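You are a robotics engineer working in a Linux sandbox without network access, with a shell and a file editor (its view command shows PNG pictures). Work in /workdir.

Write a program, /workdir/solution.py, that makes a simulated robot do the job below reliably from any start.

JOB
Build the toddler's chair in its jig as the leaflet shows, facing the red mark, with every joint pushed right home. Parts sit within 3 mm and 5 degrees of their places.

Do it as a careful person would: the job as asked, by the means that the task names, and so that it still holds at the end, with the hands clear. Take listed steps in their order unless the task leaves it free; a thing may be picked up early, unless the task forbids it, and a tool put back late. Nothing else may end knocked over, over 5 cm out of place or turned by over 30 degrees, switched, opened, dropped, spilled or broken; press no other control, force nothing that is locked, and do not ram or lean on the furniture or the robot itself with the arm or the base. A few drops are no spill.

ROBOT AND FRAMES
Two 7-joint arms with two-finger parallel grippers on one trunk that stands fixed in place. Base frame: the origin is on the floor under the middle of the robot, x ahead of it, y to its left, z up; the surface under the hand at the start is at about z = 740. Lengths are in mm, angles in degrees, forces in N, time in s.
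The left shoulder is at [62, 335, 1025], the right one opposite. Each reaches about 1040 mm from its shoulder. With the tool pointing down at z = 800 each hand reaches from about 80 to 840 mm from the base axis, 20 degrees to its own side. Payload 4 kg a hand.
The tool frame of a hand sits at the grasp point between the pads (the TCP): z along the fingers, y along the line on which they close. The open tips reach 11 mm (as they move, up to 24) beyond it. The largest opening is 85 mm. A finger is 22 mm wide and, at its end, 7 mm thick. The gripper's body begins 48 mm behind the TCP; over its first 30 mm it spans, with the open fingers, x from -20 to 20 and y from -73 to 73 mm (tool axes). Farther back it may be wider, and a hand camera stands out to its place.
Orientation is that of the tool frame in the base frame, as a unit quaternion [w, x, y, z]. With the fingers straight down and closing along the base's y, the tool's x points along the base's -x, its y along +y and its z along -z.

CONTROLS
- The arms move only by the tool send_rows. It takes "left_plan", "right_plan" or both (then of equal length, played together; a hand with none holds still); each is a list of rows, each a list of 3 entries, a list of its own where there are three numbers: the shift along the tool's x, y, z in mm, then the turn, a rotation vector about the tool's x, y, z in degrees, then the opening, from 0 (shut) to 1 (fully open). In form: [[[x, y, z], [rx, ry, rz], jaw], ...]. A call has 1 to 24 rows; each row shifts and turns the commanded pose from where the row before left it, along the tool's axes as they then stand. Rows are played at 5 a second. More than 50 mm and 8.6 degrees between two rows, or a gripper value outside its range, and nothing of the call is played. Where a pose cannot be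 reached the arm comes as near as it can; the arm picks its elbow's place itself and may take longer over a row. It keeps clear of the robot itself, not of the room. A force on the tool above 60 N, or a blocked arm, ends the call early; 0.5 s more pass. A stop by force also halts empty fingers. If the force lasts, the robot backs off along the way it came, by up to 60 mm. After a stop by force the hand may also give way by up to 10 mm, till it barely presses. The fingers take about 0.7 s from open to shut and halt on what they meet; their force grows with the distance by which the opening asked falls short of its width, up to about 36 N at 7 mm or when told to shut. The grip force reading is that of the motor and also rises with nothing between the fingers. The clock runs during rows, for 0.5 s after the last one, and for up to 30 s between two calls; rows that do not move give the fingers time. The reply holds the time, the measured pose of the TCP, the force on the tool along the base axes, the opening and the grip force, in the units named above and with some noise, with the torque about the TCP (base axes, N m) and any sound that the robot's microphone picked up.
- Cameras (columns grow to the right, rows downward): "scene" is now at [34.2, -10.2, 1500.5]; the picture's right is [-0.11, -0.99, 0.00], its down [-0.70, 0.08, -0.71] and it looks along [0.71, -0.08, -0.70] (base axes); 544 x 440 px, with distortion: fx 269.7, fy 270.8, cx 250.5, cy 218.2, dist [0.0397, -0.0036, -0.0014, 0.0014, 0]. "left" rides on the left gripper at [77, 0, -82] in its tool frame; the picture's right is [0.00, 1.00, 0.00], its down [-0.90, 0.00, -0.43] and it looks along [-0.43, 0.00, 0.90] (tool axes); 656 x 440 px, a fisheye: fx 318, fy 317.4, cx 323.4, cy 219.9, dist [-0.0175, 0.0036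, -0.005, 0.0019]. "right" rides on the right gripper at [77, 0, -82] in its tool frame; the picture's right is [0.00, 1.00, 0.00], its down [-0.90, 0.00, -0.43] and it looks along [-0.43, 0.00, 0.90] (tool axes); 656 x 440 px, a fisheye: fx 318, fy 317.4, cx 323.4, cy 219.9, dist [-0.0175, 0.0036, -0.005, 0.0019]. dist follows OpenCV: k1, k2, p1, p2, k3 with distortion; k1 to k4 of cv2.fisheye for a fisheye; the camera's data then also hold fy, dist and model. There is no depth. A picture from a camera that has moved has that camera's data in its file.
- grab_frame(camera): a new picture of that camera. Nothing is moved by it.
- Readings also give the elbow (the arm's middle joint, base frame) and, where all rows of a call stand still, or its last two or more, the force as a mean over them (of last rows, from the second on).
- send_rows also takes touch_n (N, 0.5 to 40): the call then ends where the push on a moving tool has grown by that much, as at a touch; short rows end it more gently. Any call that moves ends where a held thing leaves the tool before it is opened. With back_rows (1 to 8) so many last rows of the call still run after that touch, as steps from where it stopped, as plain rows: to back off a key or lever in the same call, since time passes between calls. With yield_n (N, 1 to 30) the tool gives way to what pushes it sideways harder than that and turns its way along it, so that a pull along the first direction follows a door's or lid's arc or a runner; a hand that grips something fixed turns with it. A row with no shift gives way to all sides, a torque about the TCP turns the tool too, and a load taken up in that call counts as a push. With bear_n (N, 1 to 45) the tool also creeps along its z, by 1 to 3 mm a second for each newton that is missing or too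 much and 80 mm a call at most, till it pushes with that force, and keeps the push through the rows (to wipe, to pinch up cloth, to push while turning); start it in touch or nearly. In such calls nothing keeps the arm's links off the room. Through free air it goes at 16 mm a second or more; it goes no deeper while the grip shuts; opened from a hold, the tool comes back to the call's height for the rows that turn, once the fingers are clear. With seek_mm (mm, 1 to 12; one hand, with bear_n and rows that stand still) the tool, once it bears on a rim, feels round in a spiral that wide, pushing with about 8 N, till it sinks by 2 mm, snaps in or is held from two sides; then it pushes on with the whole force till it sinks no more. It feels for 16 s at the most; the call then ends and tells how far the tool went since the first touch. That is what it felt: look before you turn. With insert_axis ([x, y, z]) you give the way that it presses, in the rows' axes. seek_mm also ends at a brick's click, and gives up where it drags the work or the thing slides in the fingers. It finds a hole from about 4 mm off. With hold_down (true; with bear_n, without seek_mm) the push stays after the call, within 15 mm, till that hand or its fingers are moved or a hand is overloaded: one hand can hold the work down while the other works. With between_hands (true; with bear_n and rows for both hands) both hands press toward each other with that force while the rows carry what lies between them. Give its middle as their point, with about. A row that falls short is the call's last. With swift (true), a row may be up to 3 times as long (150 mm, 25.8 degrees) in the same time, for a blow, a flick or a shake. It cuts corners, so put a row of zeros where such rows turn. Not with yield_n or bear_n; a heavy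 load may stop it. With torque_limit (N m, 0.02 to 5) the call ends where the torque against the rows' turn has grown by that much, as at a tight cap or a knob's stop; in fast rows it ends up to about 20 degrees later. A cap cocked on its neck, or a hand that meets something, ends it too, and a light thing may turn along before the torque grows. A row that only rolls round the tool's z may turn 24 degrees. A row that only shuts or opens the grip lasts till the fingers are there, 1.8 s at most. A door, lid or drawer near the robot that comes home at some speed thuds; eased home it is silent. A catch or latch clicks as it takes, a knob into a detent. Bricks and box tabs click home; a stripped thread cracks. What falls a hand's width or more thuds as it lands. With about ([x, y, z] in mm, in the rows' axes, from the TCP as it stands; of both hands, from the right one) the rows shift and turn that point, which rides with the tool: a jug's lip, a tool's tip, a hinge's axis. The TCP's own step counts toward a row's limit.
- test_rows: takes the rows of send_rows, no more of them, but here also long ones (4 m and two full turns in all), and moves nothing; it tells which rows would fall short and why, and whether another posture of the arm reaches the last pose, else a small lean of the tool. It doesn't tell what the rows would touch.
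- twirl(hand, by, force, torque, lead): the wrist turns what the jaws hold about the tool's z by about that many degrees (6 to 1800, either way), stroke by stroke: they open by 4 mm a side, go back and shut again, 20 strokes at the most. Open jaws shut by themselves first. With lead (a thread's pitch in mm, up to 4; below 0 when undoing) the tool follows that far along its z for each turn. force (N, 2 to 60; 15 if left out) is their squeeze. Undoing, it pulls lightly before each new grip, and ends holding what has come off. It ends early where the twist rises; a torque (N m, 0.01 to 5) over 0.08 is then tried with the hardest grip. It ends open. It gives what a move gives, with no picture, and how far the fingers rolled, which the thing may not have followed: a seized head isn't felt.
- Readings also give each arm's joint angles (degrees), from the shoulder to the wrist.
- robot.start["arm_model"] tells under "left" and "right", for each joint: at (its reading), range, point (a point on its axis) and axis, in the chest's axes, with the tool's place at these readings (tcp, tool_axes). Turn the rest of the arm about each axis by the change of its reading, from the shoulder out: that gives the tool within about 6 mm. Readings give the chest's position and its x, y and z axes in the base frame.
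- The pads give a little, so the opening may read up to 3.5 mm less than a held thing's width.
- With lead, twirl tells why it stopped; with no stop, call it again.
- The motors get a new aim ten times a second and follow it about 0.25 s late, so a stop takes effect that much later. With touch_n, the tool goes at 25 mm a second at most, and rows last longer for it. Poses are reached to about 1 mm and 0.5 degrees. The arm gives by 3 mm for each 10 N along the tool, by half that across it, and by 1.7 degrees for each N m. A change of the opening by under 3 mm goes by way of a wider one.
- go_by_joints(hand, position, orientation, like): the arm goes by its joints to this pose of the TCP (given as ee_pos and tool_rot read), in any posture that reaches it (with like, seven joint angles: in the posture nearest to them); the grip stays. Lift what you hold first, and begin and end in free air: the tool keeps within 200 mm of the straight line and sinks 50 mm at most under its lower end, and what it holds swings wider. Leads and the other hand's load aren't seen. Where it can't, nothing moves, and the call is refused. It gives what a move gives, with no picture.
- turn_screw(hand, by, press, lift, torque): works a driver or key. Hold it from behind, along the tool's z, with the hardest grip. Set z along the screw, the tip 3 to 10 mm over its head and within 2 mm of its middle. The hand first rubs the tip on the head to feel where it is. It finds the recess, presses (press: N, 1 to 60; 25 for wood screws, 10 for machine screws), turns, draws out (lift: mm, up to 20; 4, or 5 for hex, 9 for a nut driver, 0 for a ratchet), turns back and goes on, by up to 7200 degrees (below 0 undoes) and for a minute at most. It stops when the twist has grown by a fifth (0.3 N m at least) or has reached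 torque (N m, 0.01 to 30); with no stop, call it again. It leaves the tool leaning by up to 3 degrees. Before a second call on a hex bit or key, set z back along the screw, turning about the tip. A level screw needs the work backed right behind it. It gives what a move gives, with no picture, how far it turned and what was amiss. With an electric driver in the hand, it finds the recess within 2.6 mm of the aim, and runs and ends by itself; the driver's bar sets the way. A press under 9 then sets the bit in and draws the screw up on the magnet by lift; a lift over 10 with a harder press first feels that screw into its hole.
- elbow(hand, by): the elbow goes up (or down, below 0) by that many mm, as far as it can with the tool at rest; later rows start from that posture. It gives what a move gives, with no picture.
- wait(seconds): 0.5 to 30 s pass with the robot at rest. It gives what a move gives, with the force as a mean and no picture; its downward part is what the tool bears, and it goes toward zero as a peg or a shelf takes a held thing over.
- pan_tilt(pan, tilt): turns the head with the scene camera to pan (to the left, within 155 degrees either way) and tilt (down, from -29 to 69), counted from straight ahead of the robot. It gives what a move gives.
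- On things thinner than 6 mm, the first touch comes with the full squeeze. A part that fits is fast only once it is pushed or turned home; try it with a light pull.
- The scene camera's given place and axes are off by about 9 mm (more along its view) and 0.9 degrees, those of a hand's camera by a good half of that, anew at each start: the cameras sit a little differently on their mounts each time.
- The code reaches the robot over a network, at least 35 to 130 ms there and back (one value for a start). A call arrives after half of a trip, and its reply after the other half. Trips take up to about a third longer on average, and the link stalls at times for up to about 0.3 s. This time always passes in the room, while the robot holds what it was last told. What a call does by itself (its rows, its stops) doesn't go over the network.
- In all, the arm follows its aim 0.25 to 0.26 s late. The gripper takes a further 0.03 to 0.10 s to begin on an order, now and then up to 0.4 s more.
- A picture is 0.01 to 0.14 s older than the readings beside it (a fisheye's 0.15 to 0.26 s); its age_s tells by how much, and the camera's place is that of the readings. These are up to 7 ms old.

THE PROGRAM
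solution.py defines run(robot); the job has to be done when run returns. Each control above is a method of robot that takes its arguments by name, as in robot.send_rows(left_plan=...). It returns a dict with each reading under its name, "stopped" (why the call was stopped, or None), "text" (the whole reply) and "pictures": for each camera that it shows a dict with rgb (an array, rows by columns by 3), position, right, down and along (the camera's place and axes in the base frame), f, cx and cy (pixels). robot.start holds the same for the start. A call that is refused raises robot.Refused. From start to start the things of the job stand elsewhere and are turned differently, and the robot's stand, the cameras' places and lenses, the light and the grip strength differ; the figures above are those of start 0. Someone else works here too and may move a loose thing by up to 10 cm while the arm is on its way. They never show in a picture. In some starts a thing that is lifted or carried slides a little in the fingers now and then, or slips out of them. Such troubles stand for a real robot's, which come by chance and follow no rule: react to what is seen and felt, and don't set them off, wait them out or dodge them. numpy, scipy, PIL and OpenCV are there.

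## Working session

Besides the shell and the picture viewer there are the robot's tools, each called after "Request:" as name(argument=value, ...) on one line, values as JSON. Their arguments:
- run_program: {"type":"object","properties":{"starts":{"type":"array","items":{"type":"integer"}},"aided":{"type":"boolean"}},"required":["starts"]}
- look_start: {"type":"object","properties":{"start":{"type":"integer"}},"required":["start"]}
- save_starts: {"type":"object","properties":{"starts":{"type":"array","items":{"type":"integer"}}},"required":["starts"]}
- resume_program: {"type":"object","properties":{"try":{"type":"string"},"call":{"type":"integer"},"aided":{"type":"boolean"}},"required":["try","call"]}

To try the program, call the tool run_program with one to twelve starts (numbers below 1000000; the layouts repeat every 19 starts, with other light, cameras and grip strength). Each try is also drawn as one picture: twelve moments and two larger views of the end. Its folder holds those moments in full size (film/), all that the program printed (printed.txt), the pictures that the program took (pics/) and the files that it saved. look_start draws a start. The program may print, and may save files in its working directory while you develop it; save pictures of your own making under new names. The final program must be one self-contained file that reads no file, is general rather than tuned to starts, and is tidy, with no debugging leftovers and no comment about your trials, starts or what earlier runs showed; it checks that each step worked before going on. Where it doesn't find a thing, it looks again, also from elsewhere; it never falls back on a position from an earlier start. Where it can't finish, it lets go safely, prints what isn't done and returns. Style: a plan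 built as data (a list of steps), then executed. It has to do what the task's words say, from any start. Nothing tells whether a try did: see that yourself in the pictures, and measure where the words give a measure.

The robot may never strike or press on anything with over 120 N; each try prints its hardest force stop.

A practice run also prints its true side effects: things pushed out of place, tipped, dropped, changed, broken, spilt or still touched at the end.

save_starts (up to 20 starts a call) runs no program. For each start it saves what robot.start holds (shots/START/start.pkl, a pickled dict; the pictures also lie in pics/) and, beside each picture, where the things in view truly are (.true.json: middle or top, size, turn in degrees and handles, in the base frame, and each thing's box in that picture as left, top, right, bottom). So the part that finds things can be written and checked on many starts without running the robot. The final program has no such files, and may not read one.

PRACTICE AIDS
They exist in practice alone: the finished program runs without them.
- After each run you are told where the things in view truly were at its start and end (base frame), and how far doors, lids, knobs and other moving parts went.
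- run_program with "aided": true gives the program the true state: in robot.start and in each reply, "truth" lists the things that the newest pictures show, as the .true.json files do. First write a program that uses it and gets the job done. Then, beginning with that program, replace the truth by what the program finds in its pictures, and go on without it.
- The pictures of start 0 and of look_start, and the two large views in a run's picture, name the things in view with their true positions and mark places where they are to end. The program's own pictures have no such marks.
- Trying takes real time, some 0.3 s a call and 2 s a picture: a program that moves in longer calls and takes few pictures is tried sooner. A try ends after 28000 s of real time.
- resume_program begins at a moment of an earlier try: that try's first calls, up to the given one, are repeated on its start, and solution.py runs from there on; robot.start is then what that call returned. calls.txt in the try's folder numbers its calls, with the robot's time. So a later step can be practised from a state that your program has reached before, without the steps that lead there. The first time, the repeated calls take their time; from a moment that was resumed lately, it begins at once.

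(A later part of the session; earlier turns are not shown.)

Request:
run_program(starts=[10,11,12,14,15,16,17,18])

```text
start 10: the program crashed; ended at 51 s after 28 calls; force stops 0; side effects: none; picture: runs/009_start10/film.png
truly, at the start (base frame, mm): slotted leg middle [539.0, -515.0, 805.0], turned 177.0 degrees; slotted leg middle [423.0, -198.0, 805.0], turned -155.0 degrees; slotted leg middle [443.0, -268.0, 805.0], turned -48.0 degrees; slotted leg middle [457.0, -497.0, 805.0], turned -34.0 degrees; plain rail middle [511.0, -273.0, 757.0], turned -98.0 degrees; plain rail middle [576.0, -270.0, 757.0], turned -91.0 degrees; pinned rail middle [624.0, -269.0, 765.0], turned -99.0 degrees; pinned rail middle [681.0, -275.0, 765.0], turned -85.0 degrees; seat board middle [451.0, 353.0, 748.0], turned -94.0 degrees; seat board middle [542.0, 317.0, 748.0], turned -91.0 degrees; seat board middle [630.0, 280.0, 748.0], turned -86.0 degrees; seat board middle [721.0, 294.0, 748.0], turned -93.0 degrees; square peg middle [530.0, -409.0, 793.0], turned -94.0 degrees; square peg middle [585.0, -413.0, 793.0], turned -94.0 degrees; grooved post middle [660.0, -419.0, 844.0], turned -94.0 degrees; grooved post middle [725.0, -424.0, 844.0], turned 86.0 degrees
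truly, at the end (base frame, mm): slotted leg middle [539.0, -515.0, 805.0], turned 177.0 degrees; slotted leg middle [423.0, -198.0, 805.0], turned -155.0 degrees; slotted leg middle [443.0, -268.0, 805.0], turned -48.0 degrees; slotted leg middle [457.0, -497.0, 805.0], turned -34.0 degrees; plain rail middle [511.0, -273.0, 757.0], turned -98.0 degrees; plain rail middle [576.0, -270.0, 757.0], turned -91.0 degrees; pinned rail middle [624.0, -269.0, 765.0], turned -99.0 degrees; pinned rail middle [681.0, -275.0, 765.0], turned -85.0 degrees; seat board middle [451.0, 353.0, 748.0], turned -94.0 degrees; seat board middle [542.0, 317.0, 748.0], turned -91.0 degrees; seat board middle [630.0, 280.0, 748.0], turned -86.0 degrees; seat board middle [721.0, 294.0, 748.0], turned -93.0 degrees; square peg middle [530.0, -409.0, 793.0], turned -94.0 degrees; square peg middle [585.0, -413.0, 793.0], turned -94.0 degrees; grooved post middle [660.0, -419.0, 844.0], turned -94.0 degrees; grooved post middle [725.0, -424.0, 844.0], turned 86.0 degrees
real 60 in calls 56 cpu 4
Traceback (most recent call last):
  File "solution.py", line 923, in run
    try: _run(REC)
         ~~~~^^^^^
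  File "solution.py", line 900, in run
    h.park()
    ~~~~~~^^
  File "solution.py", line 872, in park
    self.travel(Stance(arm_at(self.side, joints)[0], joints))
    ~~~~~~~~~~~^^^^^^^^^^^^^^^^^^^^^^^^^^^^^^^^^^^^^^^^^^^^^^
  File "solution.py", line 864, in travel
    raise Trouble(f"the {self.name} arm has no clear way")
<run_path>.Trouble: the right arm has no clear way

start 11: the program crashed; ended at 56 s after 28 calls; force stops 0; side effects: none; picture: runs/009_start11/film.png
truly, at the start (base frame, mm): slotted leg middle [421.0, 27.0, 805.0], turned 80.0 degrees; slotted leg middle [421.0, -419.0, 805.0], turned 102.0 degrees; slotted leg middle [418.0, -116.0, 805.0], turned 159.0 degrees; slotted leg middle [503.0, -422.0, 805.0], turned -22.0 degrees; plain rail middle [453.0, -247.0, 757.0], turned 62.0 degrees; plain rail middle [721.0, -520.0, 757.0], turned 17.0 degrees; pinned rail middle [625.0, -231.0, 765.0], turned 62.0 degrees; pinned rail middle [483.0, -353.0, 765.0], turned 2.0 degrees; seat board middle [437.0, 289.0, 748.0], turned -87.0 degrees; seat board middle [531.0, 298.0, 748.0], turned -82.0 degrees; seat board middle [639.0, 344.0, 748.0], turned -92.0 degrees; seat board middle [720.0, 342.0, 748.0], turned -89.0 degrees; square peg middle [611.0, -397.0, 793.0], turned -90.0 degrees; square peg middle [666.0, -397.0, 793.0], turned -90.0 degrees; grooved post middle [741.0, -398.0, 844.0], turned -90.0 degrees; grooved post middle [806.0, -399.0, 844.0], turned 90.0 degrees
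truly, at the end (base frame, mm): slotted leg middle [421.0, 27.0, 805.0], turned 80.0 degrees; slotted leg middle [421.0, -419.0, 805.0], turned 102.0 degrees; slotted leg middle [418.0, -116.0, 805.0], turned 159.0 degrees; slotted leg middle [503.0, -422.0, 805.0], turned -22.0 degrees; plain rail middle [453.0, -247.0, 757.0], turned 62.0 degrees; plain rail middle [721.0, -520.0, 757.0], turned 17.0 degrees; pinned rail middle [625.0, -231.0, 765.0], turned 62.0 degrees; pinned rail middle [483.0, -353.0, 765.0], turned 2.0 degrees; seat board middle [437.0, 289.0, 748.0], turned -87.0 degrees; seat board middle [531.0, 298.0, 748.0], turned -82.0 degrees; seat board middle [639.0, 344.0, 748.0], turned -92.0 degrees; seat board middle [720.0, 342.0, 748.0], turned -89.0 degrees; square peg middle [611.0, -397.0, 793.0], turned -90.0 degrees; square peg middle [666.0, -397.0, 793.0], turned -90.0 degrees; grooved post middle [741.0, -398.0, 844.0], turned -90.0 degrees; grooved post middle [806.0, -399.0, 844.0], turned 90.0 degrees
real 80 in calls 75 cpu 4
Traceback (most recent call last):
  File "solution.py", line 923, in run
    try: _run(REC)
         ~~~~^^^^^
  File "solution.py", line 900, in run
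    h.park()
    ~~~~~~^^
  File "solution.py", line 872, in park
    self.travel(Stance(arm_at(self.side, joints)[0], joints))
    ~~~~~~~~~~~^^^^^^^^^^^^^^^^^^^^^^^^^^^^^^^^^^^^^^^^^^^^^^
  File "solution.py", line 864, in travel
    raise Trouble(f"the {self.name} arm has no clear way")
<run_path>.Trouble: the right arm has no clear way

start 12: the program crashed; ended at 48 s after 28 calls; force stops 0; side effects: none; picture: runs/009_start12/film.png
truly, at the start (base frame, mm): slotted leg middle [533.0, -220.0, 805.0], turned 127.0 degrees; slotted leg middle [486.0, -413.0, 805.0], turned 25.0 degrees; slotted leg middle [381.0, -126.0, 805.0], turned -33.0 degrees; slotted leg middle [378.0, -419.0, 805.0], turned 126.0 degrees; plain rail middle [453.0, -133.0, 757.0], turned -84.0 degrees; plain rail middle [599.0, -45.0, 757.0], turned -177.0 degrees; pinned rail middle [892.0, -74.0, 765.0], turned 90.0 degrees; pinned rail middle [615.0, -161.0, 765.0], turned -79.0 degrees; seat board middle [394.0, 395.0, 748.0], turned -90.0 degrees; seat board middle [494.0, 405.0, 748.0], turned -92.0 degrees; seat board middle [573.0, 413.0, 748.0], turned -92.0 degrees; seat board middle [658.0, 425.0, 748.0], turned -89.0 degrees; square peg middle [444.0, -340.0, 793.0], turned -84.0 degrees; square peg middle [499.0, -334.0, 793.0], turned -84.0 degrees; grooved post middle [574.0, -327.0, 844.0], turned -84.0 degrees; grooved post middle [639.0, -321.0, 844.0], turned 96.0 degrees
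truly, at the end (base frame, mm): slotted leg middle [533.0, -220.0, 805.0], turned 127.0 degrees; slotted leg middle [486.0, -413.0, 805.0], turned 25.0 degrees; slotted leg middle [381.0, -126.0, 805.0], turned -33.0 degrees; slotted leg middle [378.0, -419.0, 805.0], turned 126.0 degrees; plain rail middle [453.0, -133.0, 757.0], turned -84.0 degrees; plain rail middle [599.0, -45.0, 757.0], turned -177.0 degrees; pinned rail middle [892.0, -74.0, 765.0], turned 90.0 degrees; pinned rail middle [615.0, -161.0, 765.0], turned -79.0 degrees; seat board middle [394.0, 395.0, 748.0], turned -90.0 degrees; seat board middle [494.0, 405.0, 748.0], turned -92.0 degrees; seat board middle [573.0, 413.0, 748.0], turned -92.0 degrees; seat board middle [658.0, 425.0, 748.0], turned -89.0 degrees; square peg middle [444.0, -340.0, 793.0], turned -84.0 degrees; square peg middle [499.0, -334.0, 793.0], turned -84.0 degrees; grooved post middle [574.0, -327.0, 844.0], turned -84.0 degrees; grooved post middle [639.0, -321.0, 844.0], turned 96.0 degrees
real 62 in calls 59 cpu 4
Traceback (most recent call last):
  File "solution.py", line 923, in run
    try: _run(REC)
         ~~~~^^^^^
  File "solution.py", line 900, in run
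    h.park()
    ~~~~~~^^
  File "solution.py", line 872, in park
    self.travel(Stance(arm_at(self.side, joints)[0], joints))
    ~~~~~~~~~~~^^^^^^^^^^^^^^^^^^^^^^^^^^^^^^^^^^^^^^^^^^^^^^
  File "solution.py", line 864, in travel
    raise Trouble(f"the {self.name} arm has no clear way")
<run_path>.Trouble: the right arm has no clear way

start 14: the program crashed; ended at 56 s after 29 calls; force stops 0; side effects: none; picture: runs/009_start14/film.png
truly, at the start (base frame, mm): slotted leg middle [508.0, -199.0, 805.0], turned 96.0 degrees; slotted leg middle [605.0, -539.0, 805.0], turned -156.0 degrees; slotted leg middle [518.0, -536.0, 805.0], turned -94.0 degrees; slotted leg middle [503.0, -334.0, 805.0], turned 138.0 degrees; plain rail middle [573.0, -278.0, 757.0], turned -84.0 degrees; plain rail middle [655.0, -233.0, 757.0], turned -89.0 degrees; pinned rail middle [837.0, -66.0, 765.0], turned -85.0 degrees; pinned rail middle [711.0, -275.0, 765.0], turned -77.0 degrees; seat board middle [501.0, 379.0, 748.0], turned -91.0 degrees; seat board middle [593.0, 354.0, 748.0], turned -87.0 degrees; seat board middle [686.0, 305.0, 748.0], turned -97.0 degrees; seat board middle [782.0, 315.0, 748.0], turned -89.0 degrees; square peg middle [552.0, -424.0, 793.0], turned -86.0 degrees; square peg middle [607.0, -420.0, 793.0], turned -86.0 degrees; grooved post middle [681.0, -415.0, 844.0], turned -86.0 degrees; grooved post middle [746.0, -410.0, 844.0], turned 94.0 degrees
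truly, at the end (base frame, mm): slotted leg middle [508.0, -199.0, 805.0], turned 96.0 degrees; slotted leg middle [605.0, -539.0, 805.0], turned -156.0 degrees; slotted leg middle [518.0, -536.0, 805.0], turned -94.0 degrees; slotted leg middle [503.0, -334.0, 805.0], turned 138.0 degrees; plain rail middle [573.0, -278.0, 757.0], turned -84.0 degrees; plain rail middle [655.0, -233.0, 757.0], turned -89.0 degrees; pinned rail middle [837.0, -66.0, 765.0], turned -85.0 degrees; pinned rail middle [711.0, -275.0, 765.0], turned -77.0 degrees; seat board middle [501.0, 379.0, 748.0], turned -91.0 degrees; seat board middle [593.0, 354.0, 748.0], turned -87.0 degrees; seat board middle [686.0, 305.0, 748.0], turned -97.0 degrees; seat board middle [782.0, 315.0, 748.0], turned -89.0 degrees; square peg middle [552.0, -424.0, 793.0], turned -86.0 degrees; square peg middle [607.0, -420.0, 793.0], turned -86.0 degrees; grooved post middle [681.0, -415.0, 844.0], turned -86.0 degrees; grooved post middle [746.0, -410.0, 844.0], turned 94.0 degrees
real 77 in calls 72 cpu 4
Traceback (most recent call last):
  File "solution.py", line 923, in run
    try: _run(REC)
         ~~~~^^^^^
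  File "solution.py", line 900, in run
    h.park()
    ~~~~~~^^
  File "solution.py", line 872, in park
    self.travel(Stance(arm_at(self.side, joints)[0], joints))
    ~~~~~~~~~~~^^^^^^^^^^^^^^^^^^^^^^^^^^^^^^^^^^^^^^^^^^^^^^
  File "solution.py", line 864, in travel
    raise Trouble(f"the {self.name} arm has no clear way")
<run_path>.Trouble: the right arm has no clear way

start 15: the program crashed; ended at 53 s after 28 calls; force stops 0; side effects: none; picture: runs/009_start15/film.png
truly, at the start (base frame, mm): slotted leg middle [417.0, -96.0, 805.0], turned 30.0 degrees; slotted leg middle [436.0, -439.0, 805.0], turned 75.0 degrees; slotted leg middle [445.0, -584.0, 805.0], turned -88.0 degrees; slotted leg middle [683.0, -579.0, 805.0], turned 178.0 degrees; plain rail middle [675.0, -297.0, 757.0], turned -80.0 degrees; plain rail middle [573.0, -319.0, 757.0], turned -64.0 degrees; pinned rail middle [839.0, -156.0, 765.0], turned -26.0 degrees; pinned rail middle [879.0, -518.0, 765.0], turned 57.0 degrees; seat board middle [448.0, 350.0, 748.0], turned -80.0 degrees; seat board middle [550.0, 253.0, 748.0], turned -87.0 degrees; seat board middle [644.0, 265.0, 748.0], turned -87.0 degrees; seat board middle [726.0, 262.0, 748.0], turned -88.0 degrees; square peg middle [540.0, -471.0, 793.0], turned -86.0 degrees; square peg middle [594.0, -468.0, 793.0], turned -86.0 degrees; grooved post middle [669.0, -463.0, 844.0], turned -86.0 degrees; grooved post middle [734.0, -458.0, 844.0], turned 94.0 degrees
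truly, at the end (base frame, mm): slotted leg middle [417.0, -96.0, 805.0], turned 30.0 degrees; slotted leg middle [436.0, -439.0, 805.0], turned 75.0 degrees; slotted leg middle [445.0, -584.0, 805.0], turned -88.0 degrees; slotted leg middle [683.0, -579.0, 805.0], turned 178.0 degrees; plain rail middle [675.0, -297.0, 757.0], turned -80.0 degrees; plain rail middle [573.0, -319.0, 757.0], turned -64.0 degrees; pinned rail middle [839.0, -156.0, 765.0], turned -26.0 degrees; pinned rail middle [879.0, -518.0, 765.0], turned 57.0 degrees; seat board middle [448.0, 350.0, 748.0], turned -80.0 degrees; seat board middle [550.0, 253.0, 748.0], turned -87.0 degrees; seat board middle [644.0, 265.0, 748.0], turned -87.0 degrees; seat board middle [726.0, 262.0, 748.0], turned -88.0 degrees; square peg middle [540.0, -471.0, 793.0], turned -86.0 degrees; square peg middle [594.0, -468.0, 793.0], turned -86.0 degrees; grooved post middle [669.0, -463.0, 844.0], turned -86.0 degrees; grooved post middle [734.0, -458.0, 844.0], turned 94.0 degrees
real 62 in calls 58 cpu 4
Traceback (most recent call last):
  File "solution.py", line 923, in run
    try: _run(REC)
         ~~~~^^^^^
  File "solution.py", line 900, in run
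    h.park()
    ~~~~~~^^
  File "solution.py", line 872, in park
    self.travel(Stance(arm_at(self.side, joints)[0], joints))
    ~~~~~~~~~~~^^^^^^^^^^^^^^^^^^^^^^^^^^^^^^^^^^^^^^^^^^^^^^
  File "solution.py", line 864, in travel
    raise Trouble(f"the {self.name} arm has no clear way")
<run_path>.Trouble: the right arm has no clear way

start 16: the program crashed; ended at 50 s after 28 calls; force stops 0; side effects: none; picture: runs/009_start16/film.png
truly, at the start (base frame, mm): slotted leg middle [465.0, -417.0, 805.0], turned 126.0 degrees; slotted leg middle [386.0, -283.0, 805.0], turned 119.0 degrees; slotted leg middle [380.0, -395.0, 805.0], turned -110.0 degrees; slotted leg middle [413.0, -525.0, 805.0], turned 44.0 degrees; plain rail middle [730.0, -514.0, 757.0], turned 2.0 degrees; plain rail middle [491.0, -279.0, 757.0], turned -123.0 degrees; pinned rail middle [797.0, -87.0, 765.0], turned -56.0 degrees; pinned rail middle [584.0, -247.0, 765.0], turned -95.0 degrees; seat board middle [392.0, 309.0, 748.0], turned -92.0 degrees; seat board middle [473.0, 314.0, 748.0], turned -92.0 degrees; seat board middle [593.0, 315.0, 748.0], turned -90.0 degrees; seat board middle [675.0, 317.0, 748.0], turned -87.0 degrees; square peg middle [567.0, -427.0, 793.0], turned -89.0 degrees; square peg middle [622.0, -425.0, 793.0], turned -89.0 degrees; grooved post middle [697.0, -423.0, 844.0], turned -89.0 degrees; grooved post middle [762.0, -422.0, 844.0], turned 91.0 degrees
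truly, at the end (base frame, mm): slotted leg middle [465.0, -417.0, 805.0], turned 126.0 degrees; slotted leg middle [386.0, -283.0, 805.0], turned 119.0 degrees; slotted leg middle [380.0, -395.0, 805.0], turned -110.0 degrees; slotted leg middle [413.0, -525.0, 805.0], turned 44.0 degrees; plain rail middle [730.0, -514.0, 757.0], turned 2.0 degrees; plain rail middle [491.0, -279.0, 757.0], turned -123.0 degrees; pinned rail middle [797.0, -87.0, 765.0], turned -56.0 degrees; pinned rail middle [584.0, -247.0, 765.0], turned -95.0 degrees; seat board middle [392.0, 309.0, 748.0], turned -92.0 degrees; seat board middle [473.0, 314.0, 748.0], turned -92.0 degrees; seat board middle [593.0, 315.0, 748.0], turned -90.0 degrees; seat board middle [675.0, 317.0, 748.0], turned -87.0 degrees; square peg middle [567.0, -427.0, 793.0], turned -89.0 degrees; square peg middle [622.0, -425.0, 793.0], turned -89.0 degrees; grooved post middle [697.0, -423.0, 844.0], turned -89.0 degrees; grooved post middle [762.0, -422.0, 844.0], turned 91.0 degrees
real 75 in calls 70 cpu 4
Traceback (most recent call last):
  File "solution.py", line 923, in run
    try: _run(REC)
         ~~~~^^^^^
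  File "solution.py", line 900, in run
    h.park()
    ~~~~~~^^
  File "solution.py", line 872, in park
    self.travel(Stance(arm_at(self.side, joints)[0], joints))
    ~~~~~~~~~~~^^^^^^^^^^^^^^^^^^^^^^^^^^^^^^^^^^^^^^^^^^^^^^
  File "solution.py", line 864, in travel
    raise Trouble(f"the {self.name} arm has no clear way")
<run_path>.Trouble: the right arm has no clear way

start 17: the program crashed; ended at 51 s after 28 calls; force stops 0; side effects: none; picture: runs/009_start17/film.png
truly, at the start (base frame, mm): slotted leg middle [372.0, -192.0, 805.0], turned 61.0 degrees; slotted leg middle [479.0, -513.0, 805.0], turned -28.0 degrees; slotted leg middle [399.0, -315.0, 805.0], turned 148.0 degrees; slotted leg middle [402.0, -488.0, 805.0], turned 167.0 degrees; plain rail middle [486.0, -245.0, 757.0], turned -71.0 degrees; plain rail middle [737.0, -114.0, 757.0], turned -160.0 degrees; pinned rail middle [569.0, -268.0, 765.0], turned -101.0 degrees; pinned rail middle [631.0, -275.0, 765.0], turned -90.0 degrees; seat board middle [410.0, 332.0, 748.0], turned -89.0 degrees; seat board middle [493.0, 305.0, 748.0], turned -90.0 degrees; seat board middle [587.0, 325.0, 748.0], turned 92.0 degrees; seat board middle [673.0, 302.0, 748.0], turned -89.0 degrees; square peg middle [576.0, -506.0, 793.0], turned -62.0 degrees; square peg middle [624.0, -479.0, 793.0], turned -62.0 degrees; grooved post middle [690.0, -444.0, 844.0], turned -62.0 degrees; grooved post middle [747.0, -413.0, 844.0], turned 118.0 degrees
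truly, at the end (base frame, mm): slotted leg middle [372.0, -192.0, 805.0], turned 61.0 degrees; slotted leg middle [479.0, -513.0, 805.0], turned -28.0 degrees; slotted leg middle [399.0, -315.0, 805.0], turned 148.0 degrees; slotted leg middle [402.0, -488.0, 805.0], turned 167.0 degrees; plain rail middle [486.0, -245.0, 757.0], turned -71.0 degrees; plain rail middle [737.0, -114.0, 757.0], turned -160.0 degrees; pinned rail middle [569.0, -268.0, 765.0], turned -101.0 degrees; pinned rail middle [631.0, -275.0, 765.0], turned -90.0 degrees; seat board middle [410.0, 332.0, 748.0], turned -89.0 degrees; seat board middle [493.0, 305.0, 748.0], turned -90.0 degrees; seat board middle [587.0, 325.0, 748.0], turned 92.0 degrees; seat board middle [673.0, 302.0, 748.0], turned -89.0 degrees; square peg middle [576.0, -506.0, 793.0], turned -62.0 degrees; square peg middle [624.0, -479.0, 793.0], turned -62.0 degrees; grooved post middle [690.0, -444.0, 844.0], turned -62.0 degrees; grooved post middle [747.0, -413.0, 844.0], turned 118.0 degrees
real 72 in calls 67 cpu 4
Traceback (most recent call last):
  File "solution.py", line 923, in run
    try: _run(REC)
         ~~~~^^^^^
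  File "solution.py", line 900, in run
    h.park()
    ~~~~~~^^
  File "solution.py", line 872, in park
    self.travel(Stance(arm_at(self.side, joints)[0], joints))
    ~~~~~~~~~~~^^^^^^^^^^^^^^^^^^^^^^^^^^^^^^^^^^^^^^^^^^^^^^
  File "solution.py", line 864, in travel
    raise Trouble(f"the {self.name} arm has no clear way")
<run_path>.Trouble: the right arm has no clear way

start 18: the program crashed; ended at 51 s after 28 calls; force stops 0; side effects: none; picture: runs/009_start18/film.png
truly, at the start (base frame, mm): slotted leg middle [406.0, -218.0, 805.0], turned 76.0 degrees; slotted leg middle [404.0, -283.0, 805.0], turned -151.0 degrees; slotted leg middle [403.0, -357.0, 805.0], turned -97.0 degrees; slotted leg middle [447.0, -428.0, 805.0], turned 2.0 degrees; plain rail middle [469.0, -286.0, 757.0], turned -81.0 degrees; plain rail middle [525.0, -252.0, 757.0], turned -94.0 degrees; pinned rail middle [588.0, -233.0, 765.0], turned -74.0 degrees; pinned rail middle [910.0, -251.0, 765.0], turned -161.0 degrees; seat board middle [389.0, 335.0, 748.0], turned -90.0 degrees; seat board middle [485.0, 290.0, 748.0], turned -86.0 degrees; seat board middle [585.0, 349.0, 748.0], turned -96.0 degrees; seat board middle [676.0, 285.0, 748.0], turned -90.0 degrees; square peg middle [531.0, -449.0, 793.0], turned -83.0 degrees; square peg middle [585.0, -442.0, 793.0], turned -83.0 degrees; grooved post middle [660.0, -434.0, 844.0], turned -83.0 degrees; grooved post middle [724.0, -426.0, 844.0], turned 97.0 degrees
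truly, at the end (base frame, mm): slotted leg middle [406.0, -218.0, 805.0], turned 76.0 degrees; slotted leg middle [404.0, -283.0, 805.0], turned -151.0 degrees; slotted leg middle [403.0, -357.0, 805.0], turned -97.0 degrees; slotted leg middle [447.0, -428.0, 805.0], turned 2.0 degrees; plain rail middle [469.0, -286.0, 757.0], turned -81.0 degrees; plain rail middle [525.0, -252.0, 757.0], turned -94.0 degrees; pinned rail middle [588.0, -233.0, 765.0], turned -74.0 degrees; pinned rail middle [910.0, -251.0, 765.0], turned -161.0 degrees; seat board middle [389.0, 335.0, 748.0], turned -90.0 degrees; seat board middle [485.0, 290.0, 748.0], turned -86.0 degrees; seat board middle [585.0, 349.0, 748.0], turned -96.0 degrees; seat board middle [676.0, 285.0, 748.0], turned -90.0 degrees; square peg middle [531.0, -449.0, 793.0], turned -83.0 degrees; square peg middle [585.0, -442.0, 793.0], turned -83.0 degrees; grooved post middle [660.0, -434.0, 844.0], turned -83.0 degrees; grooved post middle [724.0, -426.0, 844.0], turned 97.0 degrees
real 58 in calls 54 cpu 4
Traceback (most recent call last):
  File "solution.py", line 923, in run
    try: _run(REC)
         ~~~~^^^^^
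  File "solution.py", line 900, in run
    h.park()
    ~~~~~~^^
  File "solution.py", line 872, in park
    self.travel(Stance(arm_at(self.side, joints)[0], joints))
    ~~~~~~~~~~~^^^^^^^^^^^^^^^^^^^^^^^^^^^^^^^^^^^^^^^^^^^^^^
  File "solution.py", line 864, in travel
    raise Trouble(f"the {self.name} arm has no clear way")
<run_path>.Trouble: the right arm has no clear way
```

```bash
cd /workdir; ls; ls src dev runs; wc -l src/* dev/*; cat src/a_geometry.py src/b_parts.py
```

```text
dev
pics
runs
shots
solution.py
src
start0
tmp
dev:
ba0.py
base0.py
cam0.py
h.py
m0.py
main_survey.py
mont.py
plot_layouts.py
rec.py
t1.py
t2.py
t3.py
t4.py
t5.py
t6.py
t7.py

runs:
002_start0
003_start0
004_start0
005_start0
006_start0
007_start0
007_start13
008_start1
008_start2
008_start3
008_start4
008_start5
008_start6
008_start7
008_start8
008_start9
009_start10
009_start11
009_start12
009_start14
009_start15
009_start16
009_start17
009_start18

src:
a_geometry.py
b_parts.py
c_vision.py
d_search.py
e_reach.py
f_hand.py
  174 src/a_geometry.py
   90 src/b_parts.py
  257 src/c_vision.py
   85 src/d_search.py
   78 src/e_reach.py
  198 src/f_hand.py
   35 dev/ba0.py
   69 dev/base0.py
   33 dev/cam0.py
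   71 dev/h.py
    8 dev/m0.py
   19 dev/main_survey.py
   12 dev/mont.py
   19 dev/plot_layouts.py
   25 dev/rec.py
   14 dev/t1.py
   33 dev/t2.py
   29 dev/t3.py
   11 dev/t4.py
    5 dev/t5.py
   14 dev/t6.py
   11 dev/t7.py
 1290 total
"""Builds the toddler's chair in its jig, step by step as the leaflet shows.

The hand cameras are first calibrated on the jig. Every part is then found by fitting its shape
to the pictures, picked up, measured again in the fingers, set in, pushed home and checked.
Lengths are in mm, angles in degrees, and a pose is a 4 x 4 matrix in the base frame.
"""
import functools
import itertools
from dataclasses import dataclass, field

import cv2
import numpy as np
from scipy.spatial import ConvexHull
from scipy.spatial.transform import Rotation

# ---------------------------------------------------------------------------- poses and shapes

UP = np.array([0.0, 0.0, 1.0])
norm = np.linalg.norm


def shift(x=0.0, y=0.0, z=0.0):
    pose = np.eye(4)
    pose[:3, 3] = x, y, z
    return pose


def turn(x=0.0, y=0.0, z=0.0):
    """A turn by the rotation vector (x, y, z)."""
    pose = np.eye(4)
    pose[:3, :3] = cv2.Rodrigues(np.radians([float(x), float(y), float(z)]))[0]
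    return pose


def nudge(six):
    return shift(*six[:3]) @ turn(*six[3:])


def inverse(pose):
    back = np.eye(4)
    back[:3, :3] = pose[:3, :3].T
    back[:3, 3] = -pose[:3, 3] @ pose[:3, :3]
    return back


def apply(pose, points):
    return np.asarray(points, float) @ pose[:3, :3].T + pose[:3, 3]


def turn_of(pose):
    return np.degrees(Rotation.from_matrix(pose[:3, :3]).as_rotvec())


def lean_of(pose):
    """The angle between a pose's z and the vertical."""
    return np.degrees(np.arccos(np.clip(pose[2, 2], -1, 1)))


def unit(vectors):
    return vectors / (norm(vectors, axis=-1, keepdims=True) + 1e-12)


def box(x, y, z):
    """Corners of a box; each span is (low, high) or a half width."""
    spans = [(-span, span) if np.isscalar(span) else span for span in (x, y, z)]
    return np.array(list(itertools.product(*spans)), float)


def prism(outline, low, high):
    """Corners of an outline in x, y drawn out along z."""
    return np.array([(x, y, z) for x, y in outline for z in (low, high)], float)


def plank(outline, half):
    """Corners of an outline in x, z drawn out along y."""
    return np.array([(x, y, z) for x, z in outline for y in (-half, half)], float)


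def both_ends(piece):
    return [piece, piece * [-1, 1, 1]]


class Shape:
    """A solid made of convex pieces, with points sampled along its edges and over its faces."""

    def __init__(self, pieces, spacing=2.5):
        self.pieces = pieces
        self.corners = np.vstack(pieces)
        self.low, self.high = self.corners.min(0), self.corners.max(0)
        self.middle = (self.low + self.high) / 2
        self.radius = norm(self.high - self.low) / 2
        hulls = [ConvexHull(piece) for piece in pieces]
        faces = [np.unique(hull.equations.round(6), axis=0) for hull in hulls]
        most = max(map(len, faces))
        self.planes = np.array([np.resize(face, (most, 4)) for face in faces], np.float32)
        self._sample_edges(hulls, spacing)
        self._sample_faces(hulls)

    def _heights(self, points):
        """Height of the points over every face, as [piece, face, point]."""
        points = np.asarray(points, np.float32).reshape(-1, 3)
        return self.planes[..., :3] @ points.T + self.planes[..., 3:]

    def distance(self, points):
        """A lower bound of the distance to the solid, negative inside it."""
        return self._heights(points).max(1).min(0).reshape(np.shape(points)[:-1])

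    def hides(self, eye, points):
        """Whether the solid lies between the eye and each point."""
        start, end = self._heights(eye) + 0.05, self._heights(points) + 0.05
        cross = start / (start - end + 1e-9)
        enter = np.where(start > 0, np.where(end > 0, 2, cross), 0).max(1)
        leave = np.where(end > 0, cross, 1).min(1)
        return (enter < np.minimum(leave, 1)).any(0)

    def _sample_edges(self, hulls, spacing):
        points, along = [], []
        for hull in hulls:
            for one, neighbours in enumerate(hull.neighbors):
                for other in neighbours[neighbours > one]:
                    if hull.equations[one, :3] @ hull.equations[other, :3] < 0.995:
                        a, b = hull.points[np.intersect1d(*hull.simplices[[one, other]])]
                        count = int(round(norm(b - a) / spacing))
                        points += [a + (b - a) * (i + 0.5) / count for i in range(count)]
                        along += [unit(b - a)] * count
        _, first = np.unique(np.round(points, 1), axis=0, return_index=True)
        points, along = np.array(points)[first], np.array(along)[first]
        # The share of a small ring round an edge that is solid gives the angle between its faces.
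        across = unit(np.cross(along, [0.31, 0.53, 0.79]))
        angles = np.linspace(0, 2 * np.pi, 48, endpoint=False)[:, None, None]
        ring = np.cos(angles) * across + np.sin(angles) * np.cross(along, across)
        solid = self.distance(points + 0.3 * ring) < 1e-3
        share = solid.mean(0)
        real = (abs(share - 0.5) > 0.035) & (share < 0.9)
        self.edge_points, self.edge_along = points[real], along[real]
        self.edge_out = -unit((ring * solid[..., None]).sum(0))[real]
        self.edge_angle = 360 * share[real]

    def _sample_faces(self, hulls, count=700):
        chance = np.random.default_rng(0)
        corners = np.vstack([hull.points[hull.simplices] for hull in hulls])
        out = np.vstack([hull.equations[:, :3] for hull in hulls])
        area = norm(np.cross(corners[:, 1] - corners[:, 0], corners[:, 2] - corners[:, 0]), axis=1)
        which = chance.choice(len(area), count, p=area / area.sum())
        points = (chance.dirichlet([1, 1, 1], count)[..., None] * corners[which]).sum(1)
        self.skin = points[self.distance(points + 0.2 * out[which]) > 0.1]


@dataclass(eq=False)
class Body:
    """A shape at a place."""
    kind: str
    shape: Shape
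    pose: np.ndarray

    @property
    def middle(self):
        return apply(self.pose, self.shape.middle)

    def at(self, pose):
        return Body(self.kind, self.shape, pose)

    def distance(self, points):
        return self.shape.distance(apply(inverse(self.pose), points))

    def hides(self, eye, points):
        off_ray = norm(np.cross(unit(points - eye), self.middle - eye), axis=1)
        hidden = off_ray < self.shape.radius
        if hidden.any():
            back = inverse(self.pose)
            hidden[hidden] = self.shape.hides(apply(back, eye), apply(back, points[hidden]))
        return hidden


# ---------------------------------------------------------------------------- the kit

TABLE_Z = 740.0
PLATE, SOCKET = 18.0, 14.0
HALF_PITCH = 95.0
PIN_AT = HALF_PITCH / 3
LEG_HEIGHT, RAIL_HEIGHT, BOARD_HEIGHT, PEG_HEIGHT, SLAT_HEIGHT = 130.0, 34.0, 16.0, 54.0, 38.0
MORTISE = 38.0
TENON, GROOVE_FOOT, POST_SHOULDER, POST_HEIGHT = 46.0, 66.0, 181.0, 197.0


def pin(low, high, foot=0.0):
    """A square pin with a tapered top, and a tapered foot of the given length."""
    return np.vstack([box(6, 6, (low + foot, high - 4)), box(4, 4, (low, high))])


def frame(outer, inner, z):
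    """The four sides of a square ring."""
    return (both_ends(box((inner, outer), outer, z))
            + [box(inner, (inner, outer), z), box(inner, (-outer, -inner), z)])


def leg_pieces():
    """Dovetail slots open toward +x and +y round a square mortise."""
    floor = LEG_HEIGHT - RAIL_HEIGHT
    outlines = [[(-19, -19), (19, -19), (19, -7), (-19, -7)],
                [(9.4, -7), (19, -7), (19, -4.7)],
                [(9.4, 7), (19, 4.7), (19, 19), (9.4, 19)],
                [(6.7, -7), (9.4, -7), (9.4, 9.4), (6.7, 9.4)],
                [(7, 7), (19, 7), (19, 19), (7, 19)]]
    outlines += [[(y, x) for x, y in outline] for outline in outlines[:4]]
    return [box(19, 19, (0, floor))] + [prism(outline, floor, LEG_HEIGHT) for outline in outlines]


def rail_pieces():
    tail = np.vstack([prism([(75.6, -3.9), (75.6, 3.9), (85, -6.2), (85, 6.2)], 4, RAIL_HEIGHT - 4),
                      prism([(75.6, -2), (75.6, 2), (83, -3.8), (83, 3.8)], 0, RAIL_HEIGHT)])
    return [box(75.6, 9, (0, RAIL_HEIGHT))] + both_ends(tail)


def board_pieces():
    z = (0, BOARD_HEIGHT)
    hole = (HALF_PITCH - 7, HALF_PITCH + 7)
    return ([box(120, (7, 28), z), box(120, (-28, -7), z), box(hole[0], 8, z)]
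            + both_ends(box((hole[1], 120), 8, z)))


def post_pieces():
    """The groove opens toward +x."""
    z = (TENON, POST_SHOULDER)
    return [pin(0, TENON + 5, foot=3), pin(POST_SHOULDER, POST_HEIGHT),
            box((-14, 6), 14, z), box(14, (4.6, 14), z), box(14, (-14, -4.6), z),
            box(14, 14, (TENON, GROOVE_FOOT))]


def slat_pieces():
    low, high = SLAT_HEIGHT / 2 - 12, SLAT_HEIGHT / 2 + 12
    end = plank([(50, low), (73, 0), (86, 0), (88.5, 2.5), (88.5, SLAT_HEIGHT - 2.5),
                 (86, SLAT_HEIGHT), (73, SLAT_HEIGHT), (50, high)], 4)
    return [box(50, 4, (low, high))] + both_ends(end)


def top_rail_pieces():
    crown = [(0, 52), (30, 50.5), (55, 47), (86, 32), (86, 0)]
    return ([plank(crown + [(-x, z) for x, z in crown], 12)]
            + both_ends(box((86, 118.5), 12, (0, 32))))


def jig_pieces():
    """The red mark lies toward -x."""
    socket = frame(31.6, 19.6, (PLATE, PLATE + SOCKET))
    corners = box(HALF_PITCH, HALF_PITCH, 0)[::2]
    return [box(134.6, 134.6, (0, PLATE))] + [side + corner for corner in corners for side in socket]


SHAPES = {
    "leg": Shape(leg_pieces()),
    "plain rail": Shape(rail_pieces()),
    "pinned rail": Shape(rail_pieces() + both_ends(pin(RAIL_HEIGHT, 50) + [PIN_AT, 0, 0])),
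    "board": Shape(board_pieces()),
    "peg": Shape([pin(0, PEG_HEIGHT, foot=3)], 1.5),
    "post": Shape(post_pieces()),
    "slat": Shape(slat_pieces()),
    "top rail": Shape(top_rail_pieces()),
    "jig": Shape(jig_pieces(), 5),
    "stand": Shape([box(122, 27.5, (0, 52))], 5),
    "rack": Shape([box(85, 60, (0, 8))] + both_ends(box((70, 85), 60, (8, 24))), 5),
}
```

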